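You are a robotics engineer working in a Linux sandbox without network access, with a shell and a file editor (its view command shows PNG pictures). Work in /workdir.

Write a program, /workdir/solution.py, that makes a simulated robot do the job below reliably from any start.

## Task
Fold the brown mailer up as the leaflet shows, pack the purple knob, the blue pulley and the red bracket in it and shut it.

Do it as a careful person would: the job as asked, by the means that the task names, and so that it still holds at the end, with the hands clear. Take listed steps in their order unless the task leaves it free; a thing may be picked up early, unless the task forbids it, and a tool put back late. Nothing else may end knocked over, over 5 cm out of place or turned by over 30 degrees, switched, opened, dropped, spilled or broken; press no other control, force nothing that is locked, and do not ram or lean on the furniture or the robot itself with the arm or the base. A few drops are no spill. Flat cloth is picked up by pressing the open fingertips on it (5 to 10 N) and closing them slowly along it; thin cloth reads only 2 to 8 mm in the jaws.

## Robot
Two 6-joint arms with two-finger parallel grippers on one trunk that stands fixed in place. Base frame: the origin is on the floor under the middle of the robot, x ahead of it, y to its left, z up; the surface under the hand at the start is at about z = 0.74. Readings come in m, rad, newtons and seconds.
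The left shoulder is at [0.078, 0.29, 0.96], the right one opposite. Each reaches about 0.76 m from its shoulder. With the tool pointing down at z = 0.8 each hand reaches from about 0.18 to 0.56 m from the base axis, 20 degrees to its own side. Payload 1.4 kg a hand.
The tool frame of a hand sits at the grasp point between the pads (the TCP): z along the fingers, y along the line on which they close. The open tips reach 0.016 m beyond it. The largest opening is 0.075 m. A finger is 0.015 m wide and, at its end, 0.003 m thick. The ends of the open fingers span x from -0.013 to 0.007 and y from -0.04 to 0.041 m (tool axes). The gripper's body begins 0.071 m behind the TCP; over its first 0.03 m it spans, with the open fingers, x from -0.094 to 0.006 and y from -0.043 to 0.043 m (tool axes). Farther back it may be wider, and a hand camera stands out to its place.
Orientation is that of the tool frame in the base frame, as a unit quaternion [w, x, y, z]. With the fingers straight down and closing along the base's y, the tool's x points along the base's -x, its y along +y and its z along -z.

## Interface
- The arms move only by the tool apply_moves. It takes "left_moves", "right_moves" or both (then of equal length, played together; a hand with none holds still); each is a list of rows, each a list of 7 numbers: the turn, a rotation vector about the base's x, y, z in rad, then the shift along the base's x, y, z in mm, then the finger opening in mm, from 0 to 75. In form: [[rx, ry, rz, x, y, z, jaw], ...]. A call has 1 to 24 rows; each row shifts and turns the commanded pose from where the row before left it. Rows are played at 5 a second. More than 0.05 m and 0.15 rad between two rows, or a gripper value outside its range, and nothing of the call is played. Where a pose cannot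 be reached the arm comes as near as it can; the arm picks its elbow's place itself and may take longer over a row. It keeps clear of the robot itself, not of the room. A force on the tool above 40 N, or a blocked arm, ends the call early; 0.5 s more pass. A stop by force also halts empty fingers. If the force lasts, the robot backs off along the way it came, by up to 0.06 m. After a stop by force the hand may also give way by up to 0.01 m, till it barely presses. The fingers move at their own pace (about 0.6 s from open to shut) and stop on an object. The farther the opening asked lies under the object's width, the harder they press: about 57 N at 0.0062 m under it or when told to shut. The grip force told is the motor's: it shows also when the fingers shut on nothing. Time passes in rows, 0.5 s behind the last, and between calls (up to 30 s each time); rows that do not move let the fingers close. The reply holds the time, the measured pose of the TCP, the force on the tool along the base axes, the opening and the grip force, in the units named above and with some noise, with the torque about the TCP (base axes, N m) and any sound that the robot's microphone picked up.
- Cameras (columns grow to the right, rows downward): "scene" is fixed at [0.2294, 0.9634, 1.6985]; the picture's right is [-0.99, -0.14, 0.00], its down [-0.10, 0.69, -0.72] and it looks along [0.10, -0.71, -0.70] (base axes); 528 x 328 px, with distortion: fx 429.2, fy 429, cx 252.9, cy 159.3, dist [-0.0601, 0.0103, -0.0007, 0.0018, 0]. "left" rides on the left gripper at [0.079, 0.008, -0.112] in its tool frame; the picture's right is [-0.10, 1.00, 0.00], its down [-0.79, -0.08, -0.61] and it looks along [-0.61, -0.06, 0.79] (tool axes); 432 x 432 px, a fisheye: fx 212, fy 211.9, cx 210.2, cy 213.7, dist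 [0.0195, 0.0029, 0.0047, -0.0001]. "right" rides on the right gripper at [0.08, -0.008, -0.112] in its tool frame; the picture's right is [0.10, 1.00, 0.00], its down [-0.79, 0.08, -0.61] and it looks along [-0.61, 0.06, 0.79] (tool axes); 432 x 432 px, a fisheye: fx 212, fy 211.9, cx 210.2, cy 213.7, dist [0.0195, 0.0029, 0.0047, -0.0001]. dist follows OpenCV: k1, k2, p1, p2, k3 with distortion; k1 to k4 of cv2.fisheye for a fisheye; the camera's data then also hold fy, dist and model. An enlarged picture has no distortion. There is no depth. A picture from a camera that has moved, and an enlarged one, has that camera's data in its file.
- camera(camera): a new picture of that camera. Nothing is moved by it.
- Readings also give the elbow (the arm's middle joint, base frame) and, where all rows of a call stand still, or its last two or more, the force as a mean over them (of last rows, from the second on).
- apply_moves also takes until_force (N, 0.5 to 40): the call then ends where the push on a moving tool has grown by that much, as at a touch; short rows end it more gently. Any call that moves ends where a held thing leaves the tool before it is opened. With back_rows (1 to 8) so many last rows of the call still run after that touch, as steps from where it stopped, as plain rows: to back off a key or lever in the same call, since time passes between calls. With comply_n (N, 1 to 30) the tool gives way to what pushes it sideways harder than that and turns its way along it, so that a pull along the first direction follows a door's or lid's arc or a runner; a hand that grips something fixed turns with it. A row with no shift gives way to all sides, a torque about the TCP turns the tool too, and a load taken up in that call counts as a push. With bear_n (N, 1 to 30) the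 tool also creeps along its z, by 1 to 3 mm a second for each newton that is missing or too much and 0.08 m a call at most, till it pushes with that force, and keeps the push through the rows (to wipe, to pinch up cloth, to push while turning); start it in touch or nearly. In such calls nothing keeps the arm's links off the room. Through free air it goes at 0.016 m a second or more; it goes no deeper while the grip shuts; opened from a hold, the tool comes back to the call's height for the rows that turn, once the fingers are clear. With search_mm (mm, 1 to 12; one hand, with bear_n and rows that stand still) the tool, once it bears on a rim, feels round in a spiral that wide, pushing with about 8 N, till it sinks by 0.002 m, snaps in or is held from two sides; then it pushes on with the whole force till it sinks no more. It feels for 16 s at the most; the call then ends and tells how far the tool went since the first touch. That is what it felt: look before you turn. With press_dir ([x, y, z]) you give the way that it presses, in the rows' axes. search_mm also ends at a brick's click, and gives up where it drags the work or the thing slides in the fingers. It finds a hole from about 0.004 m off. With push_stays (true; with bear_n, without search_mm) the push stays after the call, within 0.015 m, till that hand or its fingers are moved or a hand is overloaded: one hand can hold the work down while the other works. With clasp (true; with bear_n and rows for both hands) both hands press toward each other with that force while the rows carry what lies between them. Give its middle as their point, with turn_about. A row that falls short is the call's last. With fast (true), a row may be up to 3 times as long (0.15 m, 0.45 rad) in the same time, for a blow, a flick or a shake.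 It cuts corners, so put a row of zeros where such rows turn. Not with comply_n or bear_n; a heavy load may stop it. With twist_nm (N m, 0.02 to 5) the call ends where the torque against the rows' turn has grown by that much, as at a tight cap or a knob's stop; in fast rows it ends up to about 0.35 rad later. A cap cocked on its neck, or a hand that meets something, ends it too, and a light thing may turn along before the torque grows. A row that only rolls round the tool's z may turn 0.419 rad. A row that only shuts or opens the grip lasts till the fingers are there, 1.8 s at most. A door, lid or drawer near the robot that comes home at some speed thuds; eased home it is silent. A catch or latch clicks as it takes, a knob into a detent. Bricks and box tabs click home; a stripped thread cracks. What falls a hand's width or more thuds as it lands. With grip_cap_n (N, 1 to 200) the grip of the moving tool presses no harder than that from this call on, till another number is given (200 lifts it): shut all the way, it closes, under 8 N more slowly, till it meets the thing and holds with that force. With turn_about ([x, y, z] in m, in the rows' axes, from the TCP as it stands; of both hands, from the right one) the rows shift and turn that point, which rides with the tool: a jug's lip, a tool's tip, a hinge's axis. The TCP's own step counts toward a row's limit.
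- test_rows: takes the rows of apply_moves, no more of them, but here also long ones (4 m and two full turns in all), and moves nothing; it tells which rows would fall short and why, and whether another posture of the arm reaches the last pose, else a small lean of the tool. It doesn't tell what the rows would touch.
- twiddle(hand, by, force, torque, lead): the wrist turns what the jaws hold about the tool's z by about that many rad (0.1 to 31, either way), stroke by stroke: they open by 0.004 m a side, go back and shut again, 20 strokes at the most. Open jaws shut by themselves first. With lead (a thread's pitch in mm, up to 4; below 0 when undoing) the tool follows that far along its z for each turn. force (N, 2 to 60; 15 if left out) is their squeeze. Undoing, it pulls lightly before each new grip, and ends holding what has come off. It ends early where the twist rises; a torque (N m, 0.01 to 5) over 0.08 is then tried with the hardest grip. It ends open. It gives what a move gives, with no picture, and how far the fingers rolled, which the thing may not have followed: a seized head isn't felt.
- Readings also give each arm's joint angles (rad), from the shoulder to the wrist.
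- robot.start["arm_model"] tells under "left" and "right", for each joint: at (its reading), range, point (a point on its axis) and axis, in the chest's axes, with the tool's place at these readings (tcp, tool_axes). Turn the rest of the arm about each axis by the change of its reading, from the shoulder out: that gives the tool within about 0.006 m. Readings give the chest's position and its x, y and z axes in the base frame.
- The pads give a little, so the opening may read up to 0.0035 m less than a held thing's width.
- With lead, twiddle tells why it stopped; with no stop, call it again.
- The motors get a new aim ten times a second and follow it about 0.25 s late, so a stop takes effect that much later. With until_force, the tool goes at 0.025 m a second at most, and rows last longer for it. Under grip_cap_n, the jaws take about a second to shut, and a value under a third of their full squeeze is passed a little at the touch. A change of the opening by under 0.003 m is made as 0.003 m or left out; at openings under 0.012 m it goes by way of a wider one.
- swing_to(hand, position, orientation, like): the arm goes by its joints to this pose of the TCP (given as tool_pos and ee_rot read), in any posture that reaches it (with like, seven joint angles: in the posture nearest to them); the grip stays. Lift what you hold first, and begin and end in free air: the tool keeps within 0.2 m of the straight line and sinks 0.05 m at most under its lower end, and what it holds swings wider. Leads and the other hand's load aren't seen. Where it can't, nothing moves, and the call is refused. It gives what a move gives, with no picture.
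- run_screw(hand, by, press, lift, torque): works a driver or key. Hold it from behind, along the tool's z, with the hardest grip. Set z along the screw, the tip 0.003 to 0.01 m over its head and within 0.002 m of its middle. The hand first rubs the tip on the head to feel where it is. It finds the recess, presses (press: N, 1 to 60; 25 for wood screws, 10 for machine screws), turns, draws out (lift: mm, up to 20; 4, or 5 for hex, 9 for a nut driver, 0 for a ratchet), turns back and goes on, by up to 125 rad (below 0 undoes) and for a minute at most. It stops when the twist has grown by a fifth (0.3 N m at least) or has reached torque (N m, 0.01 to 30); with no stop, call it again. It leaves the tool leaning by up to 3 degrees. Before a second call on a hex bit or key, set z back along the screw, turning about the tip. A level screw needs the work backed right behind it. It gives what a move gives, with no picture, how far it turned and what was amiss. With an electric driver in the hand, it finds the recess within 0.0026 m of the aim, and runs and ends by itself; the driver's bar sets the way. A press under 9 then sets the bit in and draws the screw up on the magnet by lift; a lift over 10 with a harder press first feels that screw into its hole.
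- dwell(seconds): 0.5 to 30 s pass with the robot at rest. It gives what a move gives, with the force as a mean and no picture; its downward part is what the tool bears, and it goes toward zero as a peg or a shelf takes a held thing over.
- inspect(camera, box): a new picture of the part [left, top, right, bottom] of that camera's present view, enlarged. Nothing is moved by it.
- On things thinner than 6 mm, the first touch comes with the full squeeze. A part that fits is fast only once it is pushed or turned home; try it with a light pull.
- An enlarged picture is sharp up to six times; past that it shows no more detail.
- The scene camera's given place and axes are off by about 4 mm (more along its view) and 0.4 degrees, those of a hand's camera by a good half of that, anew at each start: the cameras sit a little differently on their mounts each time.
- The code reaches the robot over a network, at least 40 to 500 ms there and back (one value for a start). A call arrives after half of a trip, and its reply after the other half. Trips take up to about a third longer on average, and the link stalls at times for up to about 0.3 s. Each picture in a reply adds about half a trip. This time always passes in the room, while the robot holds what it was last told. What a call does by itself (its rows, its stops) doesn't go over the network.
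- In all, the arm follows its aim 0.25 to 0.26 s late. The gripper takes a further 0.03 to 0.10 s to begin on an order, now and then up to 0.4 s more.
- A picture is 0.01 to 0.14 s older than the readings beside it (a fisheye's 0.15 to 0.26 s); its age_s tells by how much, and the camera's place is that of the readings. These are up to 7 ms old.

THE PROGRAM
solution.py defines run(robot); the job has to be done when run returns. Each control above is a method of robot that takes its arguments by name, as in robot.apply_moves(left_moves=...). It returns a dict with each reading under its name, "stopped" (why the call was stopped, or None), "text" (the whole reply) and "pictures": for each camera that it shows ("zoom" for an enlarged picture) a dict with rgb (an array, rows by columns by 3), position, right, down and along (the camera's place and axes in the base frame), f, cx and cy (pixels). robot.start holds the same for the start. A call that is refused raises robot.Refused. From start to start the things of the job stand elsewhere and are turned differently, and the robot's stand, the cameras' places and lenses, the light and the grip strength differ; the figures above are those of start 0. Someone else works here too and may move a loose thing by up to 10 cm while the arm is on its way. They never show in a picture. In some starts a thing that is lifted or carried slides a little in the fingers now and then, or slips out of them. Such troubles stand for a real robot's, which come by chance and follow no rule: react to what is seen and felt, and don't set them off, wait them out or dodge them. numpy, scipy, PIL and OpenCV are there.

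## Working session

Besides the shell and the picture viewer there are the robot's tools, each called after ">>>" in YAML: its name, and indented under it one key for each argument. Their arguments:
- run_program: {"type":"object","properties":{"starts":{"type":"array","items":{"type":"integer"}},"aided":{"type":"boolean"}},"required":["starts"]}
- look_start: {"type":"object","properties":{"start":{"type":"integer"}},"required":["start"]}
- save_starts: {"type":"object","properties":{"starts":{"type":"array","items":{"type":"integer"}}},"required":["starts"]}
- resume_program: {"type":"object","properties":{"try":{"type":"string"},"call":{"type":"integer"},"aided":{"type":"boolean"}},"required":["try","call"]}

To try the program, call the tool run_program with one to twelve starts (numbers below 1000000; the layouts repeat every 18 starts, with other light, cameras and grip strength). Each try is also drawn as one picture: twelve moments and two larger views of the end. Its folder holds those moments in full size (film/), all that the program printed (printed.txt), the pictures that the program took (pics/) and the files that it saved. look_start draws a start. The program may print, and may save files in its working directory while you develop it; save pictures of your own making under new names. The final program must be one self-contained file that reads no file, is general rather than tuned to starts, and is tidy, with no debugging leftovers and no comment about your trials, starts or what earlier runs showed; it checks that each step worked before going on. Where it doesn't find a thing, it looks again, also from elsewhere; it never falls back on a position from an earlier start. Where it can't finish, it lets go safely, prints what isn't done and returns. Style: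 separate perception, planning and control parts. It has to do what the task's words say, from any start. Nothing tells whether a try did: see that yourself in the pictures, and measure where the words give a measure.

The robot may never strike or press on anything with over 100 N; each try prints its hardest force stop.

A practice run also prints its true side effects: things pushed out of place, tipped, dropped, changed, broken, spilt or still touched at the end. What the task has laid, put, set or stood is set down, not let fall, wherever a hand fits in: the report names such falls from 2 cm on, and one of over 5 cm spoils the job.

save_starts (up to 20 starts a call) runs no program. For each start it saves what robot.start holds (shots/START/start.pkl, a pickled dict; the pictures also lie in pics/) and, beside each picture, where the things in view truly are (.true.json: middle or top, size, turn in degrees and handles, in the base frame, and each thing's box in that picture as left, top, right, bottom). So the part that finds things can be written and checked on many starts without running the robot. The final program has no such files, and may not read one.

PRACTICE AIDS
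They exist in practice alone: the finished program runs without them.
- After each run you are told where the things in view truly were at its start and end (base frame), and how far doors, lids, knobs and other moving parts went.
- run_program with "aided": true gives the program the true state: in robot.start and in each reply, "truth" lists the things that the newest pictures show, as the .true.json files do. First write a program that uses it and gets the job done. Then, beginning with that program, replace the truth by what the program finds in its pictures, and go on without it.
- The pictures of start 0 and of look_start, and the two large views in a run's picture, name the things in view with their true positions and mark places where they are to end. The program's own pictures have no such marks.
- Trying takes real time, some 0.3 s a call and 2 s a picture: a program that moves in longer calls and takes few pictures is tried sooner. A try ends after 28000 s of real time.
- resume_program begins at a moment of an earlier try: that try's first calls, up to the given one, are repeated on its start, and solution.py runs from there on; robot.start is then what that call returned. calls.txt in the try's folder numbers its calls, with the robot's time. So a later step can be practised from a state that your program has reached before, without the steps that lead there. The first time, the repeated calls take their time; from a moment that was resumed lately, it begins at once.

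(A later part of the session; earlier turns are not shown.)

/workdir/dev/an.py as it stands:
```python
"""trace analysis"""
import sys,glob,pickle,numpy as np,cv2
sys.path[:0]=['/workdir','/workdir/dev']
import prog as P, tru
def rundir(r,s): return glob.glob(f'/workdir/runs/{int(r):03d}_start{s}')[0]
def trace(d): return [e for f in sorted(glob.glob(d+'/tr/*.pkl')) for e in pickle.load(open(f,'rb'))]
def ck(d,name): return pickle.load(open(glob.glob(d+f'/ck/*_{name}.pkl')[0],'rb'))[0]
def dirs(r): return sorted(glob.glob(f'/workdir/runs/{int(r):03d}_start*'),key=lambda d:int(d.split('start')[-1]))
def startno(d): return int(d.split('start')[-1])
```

>>> run_program:
  starts: [13,0,12,17,9,10]
  aided: true

```text
start 13: the program ran to its end; ended at 333 s after 213 calls; force stops 0; side effects: none; picture: runs/063_start13/film.png
truly, at the start (base frame, m): brown mailer middle [0.369, -0.002, 0.741], turned -97.0 degrees; purple knob middle [0.638, 0.151, 0.75], turned -125.0 degrees; brown mailer inside top [0.373, -0.003, 0.743], turned -97.0 degrees; blue pulley middle [0.572, -0.274, 0.75], turned 41.0 degrees; red bracket middle [0.464, -0.272, 0.75], turned 70.0 degrees; brown mailer left front ear middle [0.296, 0.13, 0.741], turned to -0.0 degrees (shut 90.0, open 0.0); brown mailer front wall middle [0.28, 0.009, 0.741], turned to 0.0 degrees (shut 90.0, open 0.0); bearing plate middle [0.37, -0.47, 0.744], turned -90.0 degrees; brown mailer left outer wall middle [0.385, 0.124, 0.741], turned to 0.0 degrees (shut 90.0, open 0.0); brown mailer left wall top middle [0.389, 0.157, 0.741], turned to 0.0 degrees (shut 90.0, open 0.0); brown mailer left inner wall middle [0.393, 0.188, 0.741], turned to 0.0 degrees (shut 90.0, open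 0.0); spacer tube middle [0.456, -0.502, 0.763], turned -90.0 degrees; spacer tube middle [0.456, -0.45, 0.763], turned -90.0 degrees; brown mailer left back ear middle [0.473, 0.108, 0.741], turned to 0.0 degrees (shut 90.0, open 0.0); brown mailer right front ear middle [0.266, -0.113, 0.741], turned to -0.0 degrees (shut 90.0, open 0.0); brown mailer back wall middle [0.459, -0.013, 0.741], turned to -0.0 degrees (shut 90.0, open 0.0)
truly, at the end (base frame, m): brown mailer middle [0.425, -0.104, 0.741], turned -88.0 degrees; purple knob middle [0.535, 0.245, 0.75], turned -104.0 degrees; brown mailer inside top [0.429, -0.104, 0.743], turned -88.0 degrees; blue pulley middle [0.572, -0.274, 0.75], turned 41.0 degrees; red bracket middle [0.281, -0.347, 0.75], turned 105.0 degrees; brown mailer left lid wing middle [0.489, -0.004, 0.863], turned to 59.4 degrees (shut 90.0, open 0.0); brown mailer left inner wall middle [0.421, 0.012, 0.802], turned to 67.0 degrees (shut 90.0, open 0.0); brown mailer right lid wing middle [0.514, -0.209, 0.858], turned to 0.1 degrees (shut 90.0, open 0.0); brown mailer left front ear middle [0.365, -0.009, 0.78], turned to 87.0 degrees (shut 90.0, open 0.0); brown mailer left wall top middle [0.42, 0.037, 0.785], turned to 41.8 degrees (shut 90.0, open 0.0); brown mailer right front ear middle [0.351, -0.229, 0.764], turned to -0.0 degrees (shut 90.0, open 0.0); brown mailer tuck flap middle [0.533, -0.1, 0.939], turned to -1.1 degrees (shut 90.0, open 0.0); brown mailer left outer wall middle [0.421, 0.016, 0.762], turned to 43.6 degrees (shut 90.0, open 0.0); brown mailer lid middle [0.51, -0.101, 0.857], turned to -7.2 degrees (shut 90.0, open 0.0); brown mailer right outer wall middle [0.429, -0.231, 0.742], turned to 0.4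 degrees (shut 90.0, open 0.0); brown mailer right wall top middle [0.431, -0.263, 0.742], turned to -0.2 degrees (shut 90.0, open 0.0)
truly, parts that move: brown mailer left front ear turns from 90 (shut) to 0 (open) degrees: -0 at the start, -0 to 162.3 on the way, 87 at the end; brown mailer front wall turns from 90 (shut) to 0 (open) degrees: 0 at the start, 0 to 91.7 on the way, 52.9 at the end; brown mailer left outer wall turns from 90 (shut) to 0 (open) degrees: 0 at the start, 0 to 90.4 on the way, 43.6 at the end; brown mailer left wall top turns from 90 (shut) to 0 (open) degrees: 0 at the start, 0 to 70.1 on the way, 41.8 at the end; brown mailer left inner wall turns from 90 (shut) to 0 (open) degrees: 0 at the start, -0.8 to 112 on the way, 67 at the end; brown mailer left back ear turns from 90 (shut) to 0 (open) degrees: 0 at the start, -75.9 to 0 on the way, -42.5 at the end; brown mailer right front ear turns from 90 (shut) to 0 (open) degrees: -0 at the start, -0 to -0 on the way, -0 at the end; brown mailer back wall turns from 90 (shut) to 0 (open) degrees: -0 at the start, -0 to 161.5 on the way, 83 at the end
While folding the first side: the tabs of the left wall did not click
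While recovering: the mailer is not to be made out
While folding the first side: the mailer is not to be made out
While recovering: the mailer is not to be made out
Not done: folding the first side; folding the second side; packing the parts; bending the lid's flaps; shutting the lid
t 332.1 calls 213 cpu 28

start 0: the program ran to its end; ended at 263 s after 197 calls; force stops 0; side effects: none; picture: runs/063_start0/film.png
truly, at the start (base frame, m): brown mailer middle [0.273, 0.05, 0.741], turned -111.0 degrees; purple knob middle [0.479, 0.291, 0.75], turned 9.0 degrees; brown mailer inside top [0.277, 0.049, 0.743], turned -111.0 degrees; blue pulley middle [0.318, -0.201, 0.75], turned -165.0 degrees; red bracket middle [0.453, -0.226, 0.75], turned -50.0 degrees; brown mailer right back ear middle [0.311, -0.096, 0.741], turned to 0.0 degrees (shut 90.0, open 0.0); brown mailer right lid wing middle [0.402, -0.117, 0.741], turned to 0.0 degrees (shut 90.0, open 0.0); brown mailer right outer wall middle [0.227, -0.068, 0.741], turned to 0.0 degrees (shut 90.0, open 0.0); brown mailer right wall top middle [0.215, -0.098, 0.741], turned to 0.0 degrees (shut 90.0, open 0.0); brown mailer right inner wall middle [0.203, -0.128, 0.741], turned to 0.0 degrees (shut 90.0, open 0.0); brown mailer back wall middle [0.358, 0.017, 0.741], turned to -0.0 degrees (shut 90.0, open 0.0); brown mailer lid middle [0.44, -0.015, 0.741], turned to -0.0 degrees (shut 90.0, open 0.0); crank middle [0.356, -0.31, 0.766], turned 90.0 degrees; brown mailer left outer wall middle [0.32, 0.169, 0.741], turned to 0.0 degrees (shut 90.0, open 0.0); spool pinion middle [0.426, -0.296, 0.774], turned -90.0 degrees; brown mailer right front ear middle [0.145, -0.031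, 0.741], turned to -0.0 degrees (shut 90.0, open 0.0)
truly, at the end (base frame, m): brown mailer middle [0.379, -0.059, 0.741], turned -83.0 degrees; purple knob middle [0.573, 0.294, 0.75], turned -11.0 degrees; brown mailer inside top [0.383, -0.059, 0.743], turned -83.0 degrees; blue pulley middle [0.513, -0.289, 0.75], turned 176.0 degrees; red bracket middle [0.306, -0.263, 0.75], turned -36.0 degrees; brown mailer tuck flap middle [0.47, -0.048, 0.942], turned to 0.0 degrees (shut 90.0, open 0.0); brown mailer right lid wing middle [0.471, -0.157, 0.859], turned to 0.1 degrees (shut 90.0, open 0.0); brown mailer lid middle [0.458, -0.05, 0.858], turned to 0.6 degrees (shut 90.0, open 0.0); brown mailer left lid wing middle [0.441, 0.057, 0.86], turned to 12.1 degrees (shut 90.0, open 0.0); brown mailer left inner wall middle [0.365, 0.063, 0.815], turned to 24.2 degrees (shut 90.0, open 0.0); brown mailer left wall top middle [0.363, 0.078, 0.787], turned to 50.1 degrees (shut 90.0, open 0.0); brown mailer left front ear middle [0.307, 0.029, 0.78], turned to 87.5 degrees (shut 90.0, open 0.0); brown mailer front wall middle [0.298, -0.068, 0.762], turned to 46.0 degrees (shut 90.0, open 0.0); brown mailer right front ear middle [0.313, -0.19, 0.762], turned to 0.3 degrees (shut 90.0, open 0.0); brown mailer left outer wall middle [0.365, 0.059, 0.763], turned to 46.5 degrees (shut 90.0, open 0.0); brown mailer left back ear middle [0.406, 0.045, 0.773], turned to 78.2 degrees (shut 90.0, open 0.0)
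truly, parts that move: brown mailer right back ear turns from 90 (shut) to 0 (open) degrees: 0 at the start, -28.2 to 0.1 on the way, -9.4 at the end; brown mailer right lid wing turns from 90 (shut) to 0 (open) degrees: 0 at the start, 0 to 0.1 on the way, 0.1 at the end; brown mailer right outer wall turns from 90 (shut) to 0 (open) degrees: 0 at the start, 0 to 1.3 on the way, 1.3 at the end; brown mailer right wall top turns from 90 (shut) to 0 (open) degrees: 0 at the start, 0 to 0.3 on the way, 0.3 at the end; brown mailer right inner wall turns from 90 (shut) to 0 (open) degrees: 0 at the start, 0 to 0 on the way, 0 at the end; brown mailer back wall turns from 90 (shut) to 0 (open) degrees: -0 at the start, -0 to 148.2 on the way, 80.9 at the end; brown mailer lid turns from 90 (shut) to 0 (open) degrees: -0 at the start, -4.2 to 6.5 on the way, 0.6 at the end; brown mailer left outer wall turns from 90 (shut) to 0 (open) degrees: 0 at the start, 0 to 88.8 on the way, 46.5 at the end
While folding the first side: an arm would meet the robot or the other arm
While recovering: an arm would meet the robot or the other arm
While folding the first side: the right hand missed the front wall: it closed to 0.0 mm
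While recovering: the mailer is not to be made out
Not done: folding the first side; folding the second side; packing the parts; bending the lid's flaps; shutting the lid
t 263.1 calls 197 cpu 11

start 12: the program ran to its end; ended at 117 s after 88 calls; force stops 0; side effects: none; picture: runs/063_start12/film.png
truly, at the start (base frame, m): brown mailer middle [0.355, -0.009, 0.741], turned -53.0 degrees; purple knob middle [0.619, 0.214, 0.75], turned -129.0 degrees; brown mailer inside top [0.358, -0.007, 0.743], turned -53.0 degrees; blue pulley middle [0.28, -0.224, 0.75], turned 66.0 degrees; red bracket middle [0.534, -0.237, 0.75], turned -96.0 degrees; brown mailer left outer wall middle [0.279, 0.093, 0.741], turned to 0.0 degrees (shut 90.0, open 0.0); brown mailer left wall top middle [0.26, 0.119, 0.741], turned to 0.0 degrees (shut 90.0, open 0.0); brown mailer left inner wall middle [0.241, 0.145, 0.741], turned to 0.0 degrees (shut 90.0, open 0.0); brown mailer left front ear middle [0.21, 0.036, 0.741], turned to -0.0 degrees (shut 90.0, open 0.0); brown mailer left back ear middle [0.354, 0.142, 0.741], turned to 0.0 degrees (shut 90.0, open 0.0); brown mailer front wall middle [0.283, -0.063, 0.741], turned to 0.0 degrees (shut 90.0, open 0.0); brown mailer right front ear middle [0.356, -0.16, 0.741], turned to -0.0 degrees (shut 90.0, open 0.0); brown mailer back wall middle [0.428, 0.045, 0.741], turned to -0.0 degrees (shut 90.0, open 0.0); brown mailer left lid wing middle [0.435, 0.186, 0.741], turned to 0.0 degrees (shut 90.0, open 0.0); brown mailer right outer wall middle [0.431, -0.111, 0.741], turned to 0.0 degrees (shut 90.0, open 0.0); crank middle [0.356, -0.36, 0.766], turned 90.0 degrees
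truly, at the end (base frame, m): brown mailer middle [0.36, -0.025, 0.742], turned -58.0 degrees; purple knob middle [0.619, 0.214, 0.75], turned -129.0 degrees; brown mailer inside top [0.364, -0.023, 0.743], turned -58.0 degrees; blue pulley middle [0.523, -0.335, 0.75], turned -115.0 degrees; red bracket middle [0.584, -0.248, 0.75], turned -135.0 degrees; brown mailer left front ear middle [0.22, 0.031, 0.742], turned to 0.0 degrees (shut 90.0, open 0.0); brown mailer right outer wall middle [0.428, -0.133, 0.742], turned to 0.5 degrees (shut 90.0, open 0.0); brown mailer left outer wall middle [0.292, 0.083, 0.742], turned to 0.0 degrees (shut 90.0, open 0.0); brown mailer left wall top middle [0.275, 0.11, 0.742], turned to -0.0 degrees (shut 90.0, open 0.0); brown mailer right front ear middle [0.35, -0.176, 0.742], turned to 0.5 degrees (shut 90.0, open 0.0); brown mailer right wall top middle [0.445, -0.161, 0.742], turned to 0.0 degrees (shut 90.0, open 0.0); brown mailer left inner wall middle [0.258, 0.137, 0.742], turned to -0.0 degrees (shut 90.0, open 0.0); brown mailer right inner wall middle [0.462, -0.187, 0.742], turned to 0.0 degrees (shut 90.0, open 0.0); brown mailer right back ear middle [0.501, -0.081, 0.742], turned to 0.4 degrees (shut 90.0, open 0.0); brown mailer left back ear middle [0.371, 0.126, 0.742], turned to 0.2 degrees (shut 90.0, open 0.0); brown mailer front wall middle [0.284, -0.073, 0.742], turned to 0.0 degrees (shut 90.0, open 0.0)
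truly, parts that move: brown mailer left outer wall turns from 90 (shut) to 0 (open) degrees: 0 at the start, 0 to 0 on the way, 0 at the end; brown mailer left wall top turns from 90 (shut) to 0 (open) degrees: 0 at the start, 0 to 0 on the way, -0 at the end; brown mailer left inner wall turns from 90 (shut) to 0 (open) degrees: 0 at the start, 0 to 0 on the way, -0 at the end; brown mailer left front ear turns from 90 (shut) to 0 (open) degrees: -0 at the start, -0 to -0 on the way, 0 at the end; brown mailer left back ear turns from 90 (shut) to 0 (open) degrees: 0 at the start, 0 to 0.2 on the way, 0.2 at the end; brown mailer front wall turns from 90 (shut) to 0 (open) degrees: 0 at the start, 0 to 0 on the way, 0 at the end; brown mailer right front ear turns from 90 (shut) to 0 (open) degrees: -0 at the start, -0 to 0.5 on the way, 0.5 at the end; brown mailer back wall turns from 90 (shut) to 0 (open) degrees: -0 at the start, -0 to -0 on the way, -0 at the end
While folding the back wall: the left hand missed the wing: it closed to 0.0 mm
While folding the back wall: the left hand missed the wing: it closed to 0.0 mm
Not done: folding the back wall; folding the front wall; folding the first side; folding the second side; packing the parts; bending the lid's flaps; shutting the lid
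t 117.0 calls 88 cpu 7

start 17: the program ran to its end; ended at 360 s after 243 calls; force stops 0; side effects: none; picture: runs/063_start17/film.png
truly, at the start (base frame, m): brown mailer middle [0.374, -0.089, 0.741], turned -88.0 degrees; purple knob middle [0.559, 0.2, 0.75], turned -150.0 degrees; brown mailer inside top [0.378, -0.089, 0.743], turned -88.0 degrees; blue pulley middle [0.263, -0.311, 0.75], turned 73.0 degrees; red bracket middle [0.521, -0.28, 0.75], turned 109.0 degrees; brown mailer left front ear middle [0.281, 0.03, 0.741], turned to -0.0 degrees (shut 90.0, open 0.0); brown mailer left wall top middle [0.369, 0.07, 0.741], turned to 0.0 degrees (shut 90.0, open 0.0); brown mailer left outer wall middle [0.37, 0.038, 0.741], turned to 0.0 degrees (shut 90.0, open 0.0); brown mailer left inner wall middle [0.368, 0.102, 0.741], turned to 0.0 degrees (shut 90.0, open 0.0); brown mailer right front ear middle [0.288, -0.214, 0.741], turned to -0.0 degrees (shut 90.0, open 0.0); brown mailer right outer wall middle [0.377, -0.217, 0.741], turned to 0.0 degrees (shut 90.0, open 0.0); brown mailer right wall top middle [0.378, -0.249, 0.741], turned to 0.0 degrees (shut 90.0, open 0.0); brown mailer front wall middle [0.283, -0.092, 0.741], turned to 0.0 degrees (shut 90.0, open 0.0); brown mailer right inner wall middle [0.379, -0.281, 0.741], turned to 0.0 degrees (shut 90.0, open 0.0); brown mailer left back ear middle [0.459, 0.035, 0.741], turned to 0.0 degrees (shut 90.0, open 0.0); brown mailer right back ear middle [0.466, -0.209, 0.741], turned to 0.0 degrees (shut 90.0, open 0.0)
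truly, at the end (base frame, m): brown mailer middle [0.419, -0.097, 0.741], turned -89.0 degrees; purple knob middle [0.559, 0.2, 0.75], turned -150.0 degrees; brown mailer inside top [0.423, -0.097, 0.743], turned -89.0 degrees; blue pulley middle [0.263, -0.311, 0.75], turned 73.0 degrees; red bracket middle [0.547, -0.299, 0.75], turned 45.0 degrees; brown mailer left lid wing middle [0.481, 0.013, 0.861], turned to 8.4 degrees (shut 90.0, open 0.0); brown mailer right lid wing middle [0.489, -0.204, 0.861], turned to 0.1 degrees (shut 90.0, open 0.0); brown mailer tuck flap middle [0.49, -0.095, 0.945], turned to 0.0 degrees (shut 90.0, open 0.0); brown mailer left inner wall middle [0.416, 0.038, 0.787], turned to 61.0 degrees (shut 90.0, open 0.0); brown mailer left front ear middle [0.361, -0.002, 0.78], turned to 86.9 degrees (shut 90.0, open 0.0); brown mailer right front ear middle [0.344, -0.221, 0.764], turned to 0.1 degrees (shut 90.0, open 0.0); brown mailer lid middle [0.486, -0.095, 0.859], turned to 0.9 degrees (shut 90.0, open 0.0); brown mailer left wall top middle [0.416, 0.057, 0.764], turned to 54.9 degrees (shut 90.0, open 0.0); brown mailer left back ear middle [0.453, 0.004, 0.771], turned to 79.6 degrees (shut 90.0, open 0.0); brown mailer left outer wall middle [0.417, 0.029, 0.751], turned to 18.9 degrees (shut 90.0, open 0.0); brown mailer right outer wall middle [0.422, -0.224, 0.742], turned to 0.2 degrees (shut 90.0, open 0.0)
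truly, parts that move: brown mailer left front ear turns from 90 (shut) to 0 (open) degrees: -0 at the start, -0 to 158.5 on the way, 86.9 at the end; brown mailer left wall top turns from 90 (shut) to 0 (open) degrees: 0 at the start, 0 to 98.4 on the way, 54.9 at the end; brown mailer left outer wall turns from 90 (shut) to 0 (open) degrees: 0 at the start, 0 to 90.5 on the way, 18.9 at the end; brown mailer left inner wall turns from 90 (shut) to 0 (open) degrees: 0 at the start, 0 to 111.3 on the way, 61 at the end; brown mailer right front ear turns from 90 (shut) to 0 (open) degrees: -0 at the start, -0 to 0.1 on the way, 0.1 at the end; brown mailer right outer wall turns from 90 (shut) to 0 (open) degrees: 0 at the start, 0 to 0.9 on the way, 0.2 at the end; brown mailer right wall top turns from 90 (shut) to 0 (open) degrees: 0 at the start, 0 to 0 on the way, -0 at the end; brown mailer front wall turns from 90 (shut) to 0 (open) degrees: 0 at the start, 0 to 91.9 on the way, 53.1 at the end
While folding the first side: the tabs of the left wall did not click
While folding the first side: the left inner wall did not go down: the jaws closed to 2.3 mm
While recovering: the mailer is not to be made out
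Not done: folding the first side; folding the second side; packing the parts; bending the lid's flaps; shutting the lid
t 359.2 calls 243 cpu 13

start 9: the program ran to its end; ended at 427 s after 258 calls; force stops 0; side effects: none; picture: runs/063_start9/film.png
truly, at the start (base frame, m): brown mailer middle [0.329, 0.055, 0.741], turned -113.0 degrees; purple knob middle [0.509, 0.237, 0.75], turned 167.0 degrees; brown mailer inside top [0.333, 0.053, 0.743], turned -113.0 degrees; blue pulley middle [0.555, -0.232, 0.75], turned -51.0 degrees; red bracket middle [0.389, -0.203, 0.75], turned 54.0 degrees; brown mailer front wall middle [0.246, 0.091, 0.741], turned to 0.0 degrees (shut 90.0, open 0.0); bearing plate middle [0.32, -0.42, 0.744], turned -90.0 degrees; spacer tube middle [0.406, -0.452, 0.763], turned -90.0 degrees; brown mailer left front ear middle [0.296, 0.203, 0.741], turned to -0.0 degrees (shut 90.0, open 0.0); spacer tube middle [0.406, -0.4, 0.763], turned -90.0 degrees; brown mailer left outer wall middle [0.38, 0.172, 0.741], turned to 0.0 degrees (shut 90.0, open 0.0); brown mailer right front ear middle [0.199, -0.022, 0.741], turned to -0.0 degrees (shut 90.0, open 0.0); brown mailer left wall top middle [0.392, 0.202, 0.741], turned to 0.0 degrees (shut 90.0, open 0.0); brown mailer right outer wall middle [0.279, -0.062, 0.741], turned to 0.0 degrees (shut 90.0, open 0.0); brown mailer back wall middle [0.412, 0.019, 0.741], turned to -0.0 degrees (shut 90.0, open 0.0); double gear middle [0.476, -0.448, 0.774], turned -90.0 degrees
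truly, at the end (base frame, m): brown mailer middle [0.445, 0.007, 0.741], turned -87.0 degrees; purple knob middle [0.579, 0.268, 0.75], turned 167.0 degrees; brown mailer inside top [0.449, 0.008, 0.743], turned -87.0 degrees; blue pulley middle [0.555, -0.232, 0.75], turned -51.0 degrees; red bracket middle [0.327, -0.267, 0.75], turned -16.0 degrees; brown mailer left lid wing middle [0.532, 0.12, 0.857], turned to 5.5 degrees (shut 90.0, open 0.0); brown mailer left front ear middle [0.384, 0.099, 0.78], turned to 90.2 degrees (shut 90.0, open 0.0); brown mailer right lid wing middle [0.544, -0.096, 0.856], turned to 0.1 degrees (shut 90.0, open 0.0); brown mailer right front ear middle [0.373, -0.119, 0.764], turned to -0.3 degrees (shut 90.0, open 0.0); brown mailer tuck flap middle [0.561, 0.013, 0.937], turned to 0.0 degrees (shut 90.0, open 0.0); brown mailer left wall top middle [0.437, 0.162, 0.759], turned to 70.1 degrees (shut 90.0, open 0.0); brown mailer left inner wall middle [0.438, 0.135, 0.756], turned to 109.0 degrees (shut 90.0, open 0.0); brown mailer left back ear middle [0.483, 0.107, 0.776], turned to 83.4 degrees (shut 90.0, open 0.0); brown mailer left outer wall middle [0.438, 0.134, 0.748], turned to 13.9 degrees (shut 90.0, open 0.0); brown mailer lid middle [0.538, 0.012, 0.855], turned to 0.9 degrees (shut 90.0, open 0.0); brown mailer right outer wall middle [0.451, -0.12, 0.742], turned to 0.2 degrees (shut 90.0, open 0.0)
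truly, parts that move: brown mailer front wall turns from 90 (shut) to 0 (open) degrees: 0 at the start, 0 to 92.2 on the way, 53.5 at the end; brown mailer left front ear turns from 90 (shut) to 0 (open) degrees: -0 at the start, -0 to 169.1 on the way, 90.2 at the end; brown mailer left outer wall turns from 90 (shut) to 0 (open) degrees: 0 at the start, 0 to 90.7 on the way, 13.9 at the end; brown mailer right front ear turns from 90 (shut) to 0 (open) degrees: -0 at the start, -0.3 to 0.2 on the way, -0.3 at the end; brown mailer left wall top turns from 90 (shut) to 0 (open) degrees: 0 at the start, 0 to 77 on the way, 70.1 at the end; brown mailer right outer wall turns from 90 (shut) to 0 (open) degrees: 0 at the start, 0 to 0.9 on the way, 0.2 at the end; brown mailer back wall turns from 90 (shut) to 0 (open) degrees: -0 at the start, -0 to 147.2 on the way, 77 at the end; brown mailer right back ear turns from 90 (shut) to 0 (open) degrees: 0 at the start, -26.8 to 0 on the way, -8.6 at the end
While folding the first side: the tabs of the left wall did not click
While folding the first side: the left inner wall did not go down: the jaws closed to 2.2 mm
While recovering: the mailer is not to be made out
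Not done: folding the first side; folding the second side; packing the parts; bending the lid's flaps; shutting the lid
t 425.2 calls 258 cpu 12

start 10: the program ran to its end; ended at 167 s after 131 calls; force stops 2, the hardest at 43 N; side effects: none; picture: runs/063_start10/film.png
truly, at the start (base frame, m): brown mailer middle [0.277, 0.174, 0.741], turned -85.0 degrees; purple knob middle [0.406, 0.378, 0.75], turned -165.0 degrees; brown mailer inside top [0.281, 0.174, 0.743], turned -85.0 degrees; blue pulley middle [0.563, -0.015, 0.75], turned 131.0 degrees; red bracket middle [0.371, -0.174, 0.75], turned 1.0 degrees; brown mailer right inner wall middle [0.292, -0.017, 0.741], turned to 0.0 degrees (shut 90.0, open 0.0); brown mailer right wall top middle [0.29, 0.015, 0.741], turned to 0.0 degrees (shut 90.0, open 0.0); brown mailer right outer wall middle [0.287, 0.047, 0.741], turned to 0.0 degrees (shut 90.0, open 0.0); brown mailer right front ear middle [0.198, 0.045, 0.741], turned to -0.0 degrees (shut 90.0, open 0.0); brown mailer right back ear middle [0.376, 0.059, 0.741], turned to 0.0 degrees (shut 90.0, open 0.0); brown mailer left outer wall middle [0.266, 0.301, 0.741], turned to 0.0 degrees (shut 90.0, open 0.0); brown mailer left wall top middle [0.264, 0.333, 0.741], turned to 0.0 degrees (shut 90.0, open 0.0); brown mailer left inner wall middle [0.261, 0.365, 0.741], turned to 0.0 degrees (shut 90.0, open 0.0); brown mailer left back ear middle [0.356, 0.303, 0.741], turned to 0.0 degrees (shut 90.0, open 0.0); brown mailer left front ear middle [0.178, 0.289, 0.741], turned to -0.0 degrees (shut 90.0, open 0.0); crank middle [0.356, -0.26, 0.766], turned 90.0 degrees
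truly, at the end (base frame, m): brown mailer middle [0.215, 0.213, 0.741], turned -113.0 degrees; purple knob middle [0.544, 0.335, 0.75], turned 135.0 degrees; brown mailer inside top [0.218, 0.212, 0.743], turned -113.0 degrees; blue pulley middle [0.568, -0.205, 0.75], turned 111.0 degrees; red bracket middle [0.558, -0.302, 0.75], turned -33.0 degrees; brown mailer right lid wing middle [0.311, 0.058, 0.821], turned to 30.3 degrees (shut 90.0, open 0.0); brown mailer left front ear middle [0.18, 0.36, 0.742], turned to 0.9 degrees (shut 90.0, open 0.0); brown mailer right outer wall middle [0.165, 0.096, 0.742], turned to 0.0 degrees (shut 90.0, open 0.0); brown mailer right inner wall middle [0.14, 0.036, 0.742], turned to -0.0 degrees (shut 90.0, open 0.0); brown mailer right back ear middle [0.246, 0.067, 0.756], turned to 0.0 degrees (shut 90.0, open 0.0); brown mailer left outer wall middle [0.264, 0.331, 0.742], turned to 0.1 degrees (shut 90.0, open 0.0); brown mailer left wall top middle [0.277, 0.36, 0.742], turned to 0.3 degrees (shut 90.0, open 0.0); brown mailer front wall middle [0.132, 0.248, 0.742], turned to 0.5 degrees (shut 90.0, open 0.0); brown mailer left inner wall middle [0.289, 0.39, 0.742], turned to 0.2 degrees (shut 90.0, open 0.0); brown mailer left back ear middle [0.341, 0.293, 0.756], turned to 0.0 degrees (shut 90.0, open 0.0); brown mailer left lid wing middle [0.401, 0.252, 0.813], turned to 0.1 degrees (shut 90.0, open 0.0)
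truly, parts that move: brown mailer right inner wall turns from 90 (shut) to 0 (open) degrees: 0 at the start, 0 to 0 on the way, -0 at the end; brown mailer right wall top turns from 90 (shut) to 0 (open) degrees: 0 at the start, 0 to 0 on the way, -0 at the end; brown mailer right outer wall turns from 90 (shut) to 0 (open) degrees: 0 at the start, 0 to 0.4 on the way, 0 at the end; brown mailer right front ear turns from 90 (shut) to 0 (open) degrees: -0 at the start, -0 to -0 on the way, 0 at the end; brown mailer right back ear turns from 90 (shut) to 0 (open) degrees: 0 at the start, 0 to 0 on the way, 0 at the end; brown mailer left outer wall turns from 90 (shut) to 0 (open) degrees: 0 at the start, 0 to 0.9 on the way, 0.1 at the end; brown mailer left wall top turns from 90 (shut) to 0 (open) degrees: 0 at the start, 0 to 0.3 on the way, 0.3 at the end; brown mailer left inner wall turns from 90 (shut) to 0 (open) degrees: 0 at the start, 0 to 0.2 on the way, 0.2 at the end
While making room: the right hand missed the red bracket: it closed to 0.0 mm
While folding the back wall: stopped in row 21 (left hand): the force on the tool passed its limit at 40 N (the readings are from after the stop); the commanded pose is now the measured one
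While folding the back wall: stopped in row 14 (left hand): the force on the tool passed its limit at 43 N (the readings are from after the stop); the commanded pose is now the measured one
Not done: folding the back wall; folding the front wall; folding the first side; folding the second side; packing the parts; bending the lid's flaps; shutting the lid
t 166.7 calls 131 cpu 8
```

```bash
cd /workdir; python3 dev/pt.py 63 13 60 190 | grep -v -E 'pick|grip:|put_aside|set_down' | cut -c1-170
```

```text
   # 66 STEP making room True
66 105s making room T(369,-2,-7) d[-4,4,0,0,0,0]
68 109s pry_wing:1469 T(369,-2,-7) d[-4,4,0,0,0,0] |L e-1,-2,0 r0 w46.2 |R e-2,1,0 r0 w0.0
70 109s LOOK pry_wing:1471 T(369,-2,-7) d[-2,1,0,0,0,0] fit 175 0.85
72 113s pry_wing:1479 T(369,-2,-7) d[-2,1,0,0,0,0] |L e-2,-1,-3 r0 w46.2 |R e-3,-4,-2 r2 w0.0
74 118s pry_wing:1482 T(369,-2,-7) d[-2,1,0,0,0,0] w18 |L e-4,1,-5 r1 w46.2
76 123s pry_wing:1484 T(369,-2,-7) d[-2,1,0,0,0,0] w34 |L e-2,3,3 r1 w2.2
80 130s bring_to_place:1498 T(370,-3,-7) d[-2,0,0,0,0,0] |L e-1,2,3 r1 w1.9 |R e-1,-5,-1 r1 w0.0
84 138s bring_to_place:1501 T(370,-3,-7) d[-2,0,0,0,0,0] B92 L5 w12 |L e4,6,-2 r1 w2.2
86 141s bring_to_place:1502 T(370,-3,-7) d[-2,0,0,0,0,0] B49 w22 |L e1,6,-4 r3 w2.2
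88 144s bring_to_place:1503 T(375,-12,-5) d[5,-7,3,0,-1,2] B51 w19 |L e1,3,0 r1 w2.2 |R e0,2,0 r0 w0.0
90 147s bring_to_place:1507 T(397,-106,2) d[2,-1,2,-1,0,2] |L e-1,7,-4 r2 w2.2 |R e0,0,0 r1 w0.0
91 147s LOOK bring_to_place:1509 T(397,-106,2) d[-2,3,1,0,1,0] fit 127 0.89
93 152s crease_back:1522 T(398,-106,2) d[-2,3,0,0,0,1] |L e-1,7,-4 r2 w2.2 |R e-2,-4,-1 r1 w0.0
95 155s crease_back:1523 T(398,-107,2) d[-1,3,0,0,0,0] B89/94 w5 |L e3,1,1 r1 w2.2
97 158s crease_back:1524 T(398,-107,2) d[-1,3,0,0,0,0] |L e3,2,0 r1 w2.2 |R e-1,1,-3 r0 w0.0
99 161s crease_back:1528 T(399,-108,2) d[0,2,0,0,0,0] B135 L-2/6 w1 |L e-2,1,2 r0 w2.2 |R e-3,2,-1 r0 w0.0
101 164s crease_back:1536 T(399,-108,2) d[0,2,0,0,0,0] B138/133 L-5/6 be-3/0 beR-3/0 |L e-3,1,0 r0 w2.2 |R e-2,0,4 r0 w0.0
103 167s crease_back:1538 T(399,-108,2) d[0,2,0,0,0,0] B141/135 be-10/0 beR-10/0 |L e-1,2,1 r1 w2.2 |R e-3,-1,5 r0 w0.0
105 169s crease_back:1538 T(399,-108,2) d[0,2,0,0,0,0] B145/139 be-18/0 beR-18/0 |L e0,3,2 r1 w2.2 |R e-4,-2,4 r1 w0.0
107 171s crease_back:1538 T(399,-108,2) d[0,2,0,0,0,0] B149/143 w-3/0 be-28/0 beR-28/0 |L e2,4,3 r2 w2.2 |R e-4,-3,4 r1 w0.0
109 174s crease_back:1538 T(399,-108,2) d[0,2,0,0,0,0] B153/147 be-43/0 beR-43/0 |L e4,4,5 r4 w2.2 |R e-6,-4,2 r1 w0.0
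112 186s crease_back:1541 T(401,-108,1) d[1,2,0,0,0,-1] L-16/6 w0 be-54/0 |L e-3,3,-7 r2 w2.2 |R e-1,0,-3 r0 w0.0
114 189s crease_back:1544 T(404,-107,-0) d[5,2,2,-1,0,-2] B96/90 L-6/6 w5/0 be-42/0 |L e3,2,1 r1 w2.2 |R e-2,2,0 r1 w0.0
116 192s crease_back:1546 T(404,-107,-0) d[5,2,3,-1,0,-2] |L e4,2,1 r1 w2.2 |R e1,2,-1 r0 w0.0
117 192s LOOK crease_back:1546 T(404,-107,-0) d[-2,-2,3,-1,0,0] B96/86 L-6/5 w5/16 be-42/0 beR-43/0 fit 118 0.85
   # 117 STEP folding the back wall True
117 192s folding the back wall T(404,-107,-0) d[-2,-2,3,-1,0,0]
119 196s fold_front:1556 T(408,-93,28) d[21,-9,-1,2,1,10] B79/70 w-2/16 |L e1,1,-7 r1 w2.2 |R e0,2,-2 r2 w45.9
120 196s LOOK fold_front:1560 T(408,-92,28) d[0,4,-2,0,-1,2] B79/71 L-7/5 w-2/16 be-42/0 beR-43/0 fit 104 0.68
122 200s fork_front:1587 T(408,-92,28) d[0,4,-2,0,-1,2] |L e1,0,-7 r1 w2.2 |R e1,2,-4 r1 w45.9
123 200s LOOK fork_front:1588 T(408,-92,28) d[-2,4,-1,0,-1,-1] B79/70 L-7/5 w-2/16 be-42/0 beR-43/0 fit 99 0.72
125 203s fork_front:1591 T(408,-92,28) d[-2,4,-1,0,-1,-1] |L e1,1,-7 r1 w2.2 |R e3,2,-1 r0 w45.9
127 206s fork_front:1592 T(416,-90,29) d[0,3,5,0,5,1] F6/14 B98/84 |L e3,1,-7 r2 w2.2 |R e1,1,9 r2 w2.2
129 210s fold_front:1570 T(400,-106,1) d[5,-1,2,0,2,1] F86/90 B90/84 L-4/5 w3/16 |L e1,0,1 r1 w2.2 |R e8,-1,2 r2 w2.2
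131 212s fold_front:1571 T(400,-106,1) d[5,-1,0,0,0,1] |L e0,0,0 r1 w2.2 |R e8,-1,-2 r3 w2.2
133 214s fold_front:1572 T(400,-106,1) d[5,-1,0,0,0,1] |L e1,-1,1 r0 w29.8 |R e8,-1,-2 r3 w2.2
   # 133 STEP folding the front wall True
133 214s folding the front wall T(400,-106,1) d[5,-1,0,0,0,1]
135 216s fold_first:1698 T(400,-106,1) d[5,-1,0,0,0,1] |L e1,-2,3 r0 w29.8 |R e8,-2,-2 r3 w2.2
136 216s LOOK fold_first:1698 T(400,-106,1) d[-1,1,0,0,0,0] B88/81 L-5/5 w3/14 be-42/0 beR-42/0 fit 136 0.86
138 219s fold_first:1704 T(404,-104,1) d[3,3,0,0,0,0] |R e4,1,0 r1 w2.2
140 223s fold_ear:1622 T(404,-104,1) d[2,3,0,0,0,0] |L e-2,1,-2 r0 w0.0 |R e4,1,0 r1 w2.2
142 229s fold_ear:1623 T(404,-104,1) d[3,3,0,0,0,0] fe162/152 |L e-2,0,-2 r1 w0.0 |R e4,1,0 r1 w2.2
144 231s fold_ear:1624 T(404,-104,1) d[3,3,0,0,0,0] fe90/85 |L e-2,0,-2 r1 w0.0 |R e4,1,0 r1 w2.2
146 236s fold_ear:1622 T(404,-104,1) d[3,3,0,0,0,0] be-47/0 |L e2,-2,0 r0 w0.0 |R e4,1,0 r1 w2.2
148 242s fold_ear:1623 T(404,-104,1) d[3,3,0,0,0,0] be-42/152 |L e7,-2,5 r1 w0.0 |R e4,1,0 r1 w2.2
150 244s fold_ear:1624 T(404,-104,1) d[3,3,0,0,0,0] |L e-2,0,-2 r1 w0.0 |R e4,1,0 r1 w2.2
152 249s fold_first:1707 T(405,-104,1) d[3,3,0,0,0,0] |L e0,-1,1 r0 w0.0 |R e4,1,0 r1 w2.2
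153 249s LOOK fold_first:1707 T(405,-104,1) d[-1,2,0,0,0,0] B88/81 L-5/5 w3/14 be-42/85 beR-42/0 fit 140 0.80
155 254s get_under_flap:1644 T(404,-102,1) d[-7,4,1,0,-3,1] F66 B93/81 |L e-4,-2,-4 r1 w0.0 |R e3,2,3 r1 w2.2
157 256s get_under_flap:1645 T(404,-102,1) d[-8,4,1,0,-3,1] |L e-3,0,-4 r1 w0.0 |R e3,2,3 r1 w2.2
159 258s get_under_flap:1646 T(409,-102,1) d[3,4,1,0,0,0] F85 o18/28 t8/0 i8/0 be-38/85 |L e-3,1,-5 r2 w0.0 |R e8,2,0 r2 w2.2
161 261s fold_first:1712 T(409,-102,1) d[3,4,0,0,0,0] F90 o37/46 |L e-3,-2,-1 r1 w0.0 |R e5,1,0 r1 w2.2
163 264s fold_first:1714 T(410,-102,0) d[4,4,-5,-3,0,0] t1 i1 beR-39/0 |L e2,-1,1 r0 w0.0 |R e5,1,0 r1 w2.2
165 267s nudge_back:1657 T(410,-102,1) d[4,4,0,0,0,0] |L e1,-3,0 r0 w0.0 |R e5,1,0 r1 w2.2
167 270s nudge_back:1658 T(410,-102,1) d[4,4,0,0,0,0] B100/92 w16 o16 |L e-2,0,-2 r1 w0.0 |R e5,1,0 r1 w2.2
169 272s nudge_back:1659 T(410,-102,1) d[4,4,0,0,0,0] B98/86 w7/14 |L e-2,1,-4 r1 w0.0 |R e5,1,0 r1 w2.2
171 276s fold_first:1717 T(410,-102,1) d[4,4,0,0,0,0] |L e0,0,-1 r1 w0.0 |R e5,1,0 r1 w2.2
172 276s LOOK fold_first:1717 T(410,-102,1) d[-1,4,0,0,0,0] F91/79 B98/89 L-6/6 w7/14 be-38/85 beR-39/0 fit 134 0.83
174 282s fold_first:1718 T(410,-102,1) d[-1,4,0,0,0,0] o21/15 |L e-5,1,-3 r1 w0.0 |R e5,1,0 r1 w2.2
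176 286s roll:1663 T(410,-103,1) d[-1,4,0,0,0,0] B85/89 w40/14 o76/90 be-42/85 |L e1,21,-9 r5 w0.0 |R e6,1,0 r1 w2.2
178 289s roll:1664 T(410,-104,1) d[-1,3,1,0,-1,0] B77/89 w61/14 o90 t65/90 i36/0 |L e-2,8,-3 r2 w64.5 |R e6,0,0 r1 w2.2
180 292s roll:1667 T(410,-104,1) d[-1,3,1,0,-1,0] t70/90 i84/60 |L e1,1,5 r0 w27.9 |R e6,0,0 r1 w2.2
182 294s roll:1674 T(411,-103,1) d[0,3,1,0,-1,0] i87/60 |L e-1,0,0 r0 w33.8 |R e6,0,0 r1 w2.2
184 297s roll:1675 T(411,-104,1) d[0,2,1,0,-1,0] i112/105 be-51/90 |L e2,-1,1 r1 w8.4 |R e6,0,0 r1 w2.2
186 299s roll:1678 T(411,-104,1) d[0,2,0,0,0,0] B83/89 o62/90 t40/75 i66/105 be-42/90 |L e0,-1,0 r1 w29.5 |R e6,0,0 r1 w2.2
188 305s lock:1688 T(411,-104,1) d[0,2,0,0,0,0] o49/90 t47/75 i75/105 |L e-10,2,-7 r2 w0.0 |R e6,0,0 r1 w2.2
190 307s lock:1689 T(411,-104,1) d[0,2,0,0,0,0] t42/75 i67/105 |L e-1,1,0 r1 w0.0 |R e6,0,0 r1 w2.2
```

```bash
cd /workdir && python3 dev/pt.py 63 9 60 215 | grep -v -E 'pick|grip:|put_aside|set_down' | cut -c1-170
```

```text
60 86s pry_wing:1479 T(329,55,-23) d[-4,9,0,0,0,0] |L e-4,1,-1 r1 w45.4 |R e-2,-7,-1 r1 w0.0
62 91s pry_wing:1482 T(329,55,-23) d[-4,9,0,0,0,0] w22/17 |L e-1,0,1 r0 w45.4
64 97s pry_wing:1484 T(329,55,-23) d[-4,9,0,0,0,0] w34 |L e-3,3,1 r1 w2.2
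68 104s bring_to_place:1498 T(329,51,-24) d[-3,5,0,0,0,0] |L e-2,-1,1 r1 w2.2 |R e1,-9,0 r2 w0.0
72 113s bring_to_place:1501 T(328,53,-24) d[-4,7,0,0,0,0] B94 L4 w12 |L e5,4,-6 r2 w2.2
74 116s bring_to_place:1502 T(328,53,-24) d[-4,7,0,0,0,0] B52 w21 |L e-4,6,-6 r5 w2.2
76 119s bring_to_place:1503 T(333,33,-18) d[8,-10,3,0,-1,5] w16/20 |L e-2,1,-3 r2 w2.2 |R e-1,-8,-4 r1 w0.0
78 122s bring_to_place:1507 T(411,-15,8) d[16,-15,2,-1,-1,8] |L e-1,1,-5 r1 w2.2 |R e0,-3,0 r0 w0.0
79 122s LOOK bring_to_place:1509 T(411,-15,8) d[-1,10,0,0,0,0] w14/20 fit 134 0.91
81 125s bring_to_place:1507 T(396,10,1) d[1,10,4,0,-2,1] L1 |L e-1,2,-1 r1 w2.2 |R e-1,-2,-1 r0 w0.0
82 125s LOOK bring_to_place:1509 T(396,10,1) d[0,10,0,0,0,0] w13/20 fit 142 0.95
84 130s crease_back:1522 T(397,10,1) d[0,11,0,0,0,0] B58/55 L-2 |L e-2,2,-5 r1 w2.2 |R e-3,-8,0 r1 w0.0
86 133s crease_back:1523 T(397,11,1) d[0,11,0,0,0,0] B94 L1 w4 |L e2,-1,-5 r1 w2.2
88 137s crease_back:1524 T(396,11,1) d[-1,11,0,0,0,0] |L e2,1,-6 r1 w2.2 |R e3,-2,4 r1 w0.0
90 140s crease_back:1528 T(385,13,1) d[-12,14,0,0,0,0] B133 w-0 |L e-3,2,-2 r1 w2.2 |R e-4,-2,0 r1 w0.0
92 144s crease_back:1536 T(385,13,1) d[-12,14,0,0,0,0] L-3 |L e-5,2,-3 r1 w2.2 |R e-3,-2,-3 r1 w0.0
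94 146s crease_back:1538 T(383,13,1) d[-13,13,0,0,0,-1] B136 be-3 beR-3 |L e-3,1,-1 r0 w2.2 |R e-1,-3,-5 r1 w0.0
96 149s crease_back:1538 T(378,8,-1) d[-19,8,0,0,0,-2] L0 be-6/0 beR-6/0 |L e-3,-1,1 r1 w2.2 |R e-3,-6,-6 r1 w0.0
98 152s crease_back:1538 T(378,8,-1) d[-19,8,0,0,0,-2] B142 be-12/0 beR-12/0 |L e-2,-1,2 r1 w2.2 |R e-3,-7,-5 r1 w0.0
100 154s crease_back:1538 T(378,8,-2) d[-19,9,0,0,0,-3] B145 w-3/0 be-18/0 beR-18/0 |L e1,-1,5 r3 w2.2 |R e-2,-7,-4 r1 w0.0
103 167s crease_back:1541 T(378,8,-1) d[-19,8,0,0,0,-3] B139/136 L-4/-0 w1 be-14/0 beR-14/0 |L e-5,-2,-3 r1 w2.2 |R e-2,-2,-2 r1 w0.0
105 171s crease_back:1544 T(385,17,-3) d[-12,18,1,0,-1,-4] B88 L0 w6/0 |L e-2,4,-3 r1 w2.2 |R e0,-2,-1 r0 w0.0
107 173s crease_back:1546 T(385,18,-3) d[-12,19,1,0,-1,-4] |L e-1,4,-2 r1 w2.2 |R e-1,1,-2 r1 w0.0
108 173s LOOK crease_back:1546 T(385,18,-3) d[0,9,1,0,-1,0] be-12/0 beR-14/0 fit 123 0.93
   # 108 STEP folding the back wall True
108 173s folding the back wall T(385,18,-3) d[0,9,1,0,-1,0]
110 178s fold_front:1556 T(395,24,24) d[11,6,4,3,1,7] B72 w1/4 |L e1,2,-5 r1 w2.2 |R e1,-1,-2 r1 w46.1
111 178s LOOK fold_front:1560 T(395,24,24) d[2,10,0,0,-1,0] be-12/0 beR-14/0 fit 138 0.83
113 182s fork_front:1587 T(396,24,24) d[3,10,0,0,-1,0] |L e1,2,-5 r1 w2.2 |R e-2,-1,-7 r1 w46.1
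114 182s LOOK fork_front:1588 T(396,24,24) d[2,10,-1,0,-1,0] be-12/0 beR-14/0 fit 105 0.75
116 185s fork_front:1591 T(395,24,24) d[2,10,-1,0,-1,0] |L e1,2,-5 r1 w2.2 |R e0,-2,-3 r1 w46.1
118 188s fork_front:1592 T(402,26,25) d[2,10,5,1,7,1] F5/14 B92/84 |L e2,3,-5 r2 w2.2 |R e-2,0,10 r2 w2.2
120 193s fold_front:1570 T(396,10,1) d[1,10,1,0,0,1] F88 B86 |L e-1,0,0 r1 w2.2 |R e2,1,0 r2 w2.2
122 195s fold_front:1571 T(396,10,1) d[1,10,1,0,0,1] |L e-1,1,0 r1 w2.2 |R e3,0,0 r2 w2.2
124 198s fold_front:1572 T(397,10,1) d[2,10,1,0,0,1] w6 |L e-2,2,-2 r0 w30.2 |R e3,0,0 r2 w2.2
   # 124 STEP folding the front wall True
124 198s folding the front wall T(397,10,1) d[2,10,1,0,0,1]
126 200s fold_first:1698 T(397,10,0) d[2,10,1,0,0,0] |L e-3,0,-2 r0 w30.2 |R e3,0,0 r2 w2.2
127 200s LOOK fold_first:1698 T(397,10,0) d[0,12,1,0,0,0] F88/81 be-12/0 beR-12/0 fit 134 0.85
129 203s fold_first:1704 T(398,9,1) d[1,11,0,0,0,0] |R e1,-1,0 r1 w2.2
131 208s fold_ear:1622 T(398,9,1) d[1,11,0,0,0,0] |L e-5,1,-2 r0 w0.0 |R e1,-1,0 r1 w2.2
133 213s fold_ear:1623 T(398,9,0) d[1,11,0,0,0,0] fe169/152 |L e-5,1,-4 r1 w0.0 |R e1,-1,0 r1 w2.2
135 216s fold_ear:1624 T(398,9,0) d[1,11,0,0,0,0] fe94/85 |L e0,-1,-2 r0 w0.0 |R e1,-1,0 r1 w2.2
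137 221s fold_ear:1622 T(398,9,0) d[1,11,0,0,0,0] |L e-1,-1,0 r0 w0.0 |R e1,-1,0 r1 w2.2
139 227s fold_ear:1623 T(397,9,1) d[0,10,0,0,0,0] B73/85 be146/152 |L e5,0,1 r1 w0.0 |R e1,-1,0 r1 w2.2
141 229s fold_ear:1624 T(397,9,1) d[0,10,0,0,0,0] be80/85 |L e2,0,0 r1 w0.0 |R e1,-1,0 r1 w2.2
143 235s fold_first:1707 T(397,9,1) d[0,10,0,0,0,0] |L e-1,-2,-1 r0 w0.0 |R e1,-1,0 r1 w2.2
144 235s LOOK fold_first:1707 T(398,9,1) d[0,11,0,0,0,0] fe94/73 beR-12/0 fit 153 0.94
146 240s get_under_flap:1644 T(395,8,1) d[-7,11,-1,0,1,0] F62 beR-7/0 |L e-3,-1,-5 r1 w0.0 |R e2,2,3 r1 w2.2
148 243s get_under_flap:1645 T(396,8,1) d[-7,11,-1,0,1,0] |L e2,1,-1 r0 w0.0 |R e2,2,4 r1 w2.2
150 245s get_under_flap:1646 T(400,9,1) d[3,12,0,0,0,0] F87 o20/28 t8/0 i7/0 |L e-5,2,-6 r1 w0.0 |R e2,0,0 r1 w2.2
152 248s fold_first:1712 T(400,9,0) d[3,12,0,0,0,0] F91 o38/46 |L e-5,-1,-3 r1 w0.0 |R e3,1,0 r1 w2.2
154 252s fold_first:1714 T(400,9,0) d[3,12,0,0,0,0] o16 t1 i1 |L e0,3,0 r0 w0.0 |R e3,1,0 r1 w2.2
156 255s nudge_back:1657 T(401,9,0) d[3,12,0,0,0,0] |L e-4,0,-6 r1 w0.0 |R e3,1,0 r1 w2.2
158 259s nudge_back:1658 T(400,10,0) d[3,12,1,0,0,0] B91 L7 w24/4 o10/18 |L e-2,1,-1 r0 w0.0 |R e3,1,0 r1 w2.2
160 261s nudge_back:1659 T(400,10,1) d[3,12,1,0,0,0] B88 L1 w12/4 |L e-2,2,-1 r1 w0.0 |R e3,1,0 r1 w2.2
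162 265s fold_first:1717 T(401,9,0) d[3,12,0,0,0,0] |L e-1,-1,-1 r0 w0.0 |R e3,1,0 r1 w2.2
163 265s LOOK fold_first:1717 T(401,9,0) d[0,11,0,0,0,0] F92/80 fe94/73 beR-9/0 fit 158 0.91
165 272s fold_first:1718 T(400,10,1) d[0,11,0,0,0,0] o22/12 |L e-1,2,-2 r1 w0.0 |R e3,1,0 r1 w2.2
167 276s roll:1663 T(401,10,0) d[0,11,0,0,0,0] B83/88 o85/90 t6/0 i6/0 be89/85 |L e0,-1,1 r0 w0.0 |R e3,1,0 r1 w2.2
169 279s roll:1664 T(401,10,0) d[0,11,0,0,0,0] o90 t71/90 i25/0 |L e-4,0,-2 r1 w64.1 |R e3,1,0 r1 w2.2
171 282s roll:1667 T(401,10,0) d[0,11,0,0,0,0] t77/90 i77/60 |L e-2,2,1 r0 w29.9 |R e3,1,0 r1 w2.2
173 285s roll:1674 T(401,9,0) d[0,11,0,0,0,0] i80/60 |L e-2,2,0 r0 w33.8 |R e3,1,0 r1 w2.2
175 288s roll:1675 T(401,9,0) d[0,10,0,0,0,0] t69/75 i111/105 fe90 |L e0,1,0 r0 w8.3 |R e3,0,0 r1 w2.2
177 290s roll:1678 T(401,9,0) d[0,10,0,0,0,0] o62/90 t44/75 i62/105 be84/90 |L e-2,-1,0 r0 w29.9 |R e3,0,0 r1 w2.2
179 296s lock:1688 T(401,9,0) d[0,10,0,0,0,0] o47/90 t48/75 i70/105 be81/90 |L e-8,1,-3 r1 w0.0 |R e3,1,0 r1 w2.2
181 298s lock:1689 T(401,9,0) d[0,10,0,0,0,0] t43/75 i60/105 |L e-2,1,-2 r0 w0.0 |R e3,0,0 r1 w2.2
183 302s lock:1688 T(401,9,0) d[0,10,0,0,0,0] t49/75 i71/105 |L e-6,3,-4 r1 w0.0 |R e3,1,0 r1 w2.2
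185 305s lock:1689 T(401,9,0) d[0,10,0,0,0,0] t43/75 i60/105 |L e-1,2,2 r0 w0.0 |R e3,1,0 r1 w2.2
187 309s lock:1688 T(401,9,0) d[0,10,0,0,0,0] B86 o43/90 t47/75 i74/105 |L e-7,1,-4 r1 w0.0 |R e3,1,0 r1 w2.2
189 311s lock:1689 T(401,9,0) d[0,10,0,0,0,0] t43/75 i60/105 |L e0,-2,0 r0 w0.0 |R e3,1,0 r0 w2.2
   # 189 SETBACK Setback('the tabs of the left wall did not click')
191 314s withdraw:1334 T(415,10,3) d[15,11,0,0,0,2] F53/80 |L e-2,0,1 r0 w29.9 |R e1,-2,3 r1 w29.5
193 317s recover:2037 T(415,10,3) d[14,11,0,0,0,2] |L e-2,2,-1 r0 w29.9 |R e0,-1,0 r0 w29.5
195 317s LOOK recover:2037 T(415,10,3) d[13,10,0,0,0,0] F53/70 o43/69 t43/80 i60/128 be80/90 beR-9/0 fit 190 0.64
197 321s fold_first:1698 T(415,10,3) d[13,10,0,0,0,0] |L e-4,0,-2 r0 w29.9
198 321s LOOK fold_first:1698 T(415,10,3) d[12,11,0,0,0,-1] F53/67 o43/69 t43/80 i60/128 be80/90 beR-9/0 fit 113 0.71
200 326s take_front_wall:1739 T(415,10,3) d[12,11,0,0,0,-1] |R e-1,2,0 r1 w40.7
202 329s take_front_wall:1740 T(412,11,2) d[9,13,0,0,0,-1] F66 B82 |R e5,3,4 r1 w2.5
204 332s fold_first:1704 T(415,13,3) d[12,14,0,0,0,-1] F87 |R e4,1,3 r1 w2.5
206 336s fold_ear:1622 T(415,13,3) d[12,15,0,0,0,-1] |L e-4,3,-5 r1 w0.0 |R e4,1,3 r1 w2.5
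208 342s fold_ear:1623 T(430,3,-1) d[26,4,0,0,0,-5] o54/69 t50/80 fe95/152 |L e-11,25,-8 r5 w0.0 |R e13,-5,3 r3 w2.5
210 344s fold_ear:1624 T(430,4,-1) d[27,4,0,0,0,-5] o48/69 t37/80 i54/128 |L e-1,-1,-2 r1 w0.0 |R e13,-4,3 r3 w2.5
212 350s fold_ear:1622 T(430,4,-1) d[27,4,0,0,0,-4] |L e-2,0,1 r0 w0.0 |R e13,-4,3 r3 w2.5
214 356s fold_ear:1623 T(430,3,-1) d[27,4,0,0,0,-5] o91/69 be92/152 |L e24,33,-13 r9 w0.0 |R e13,-5,3 r3 w2.5
```

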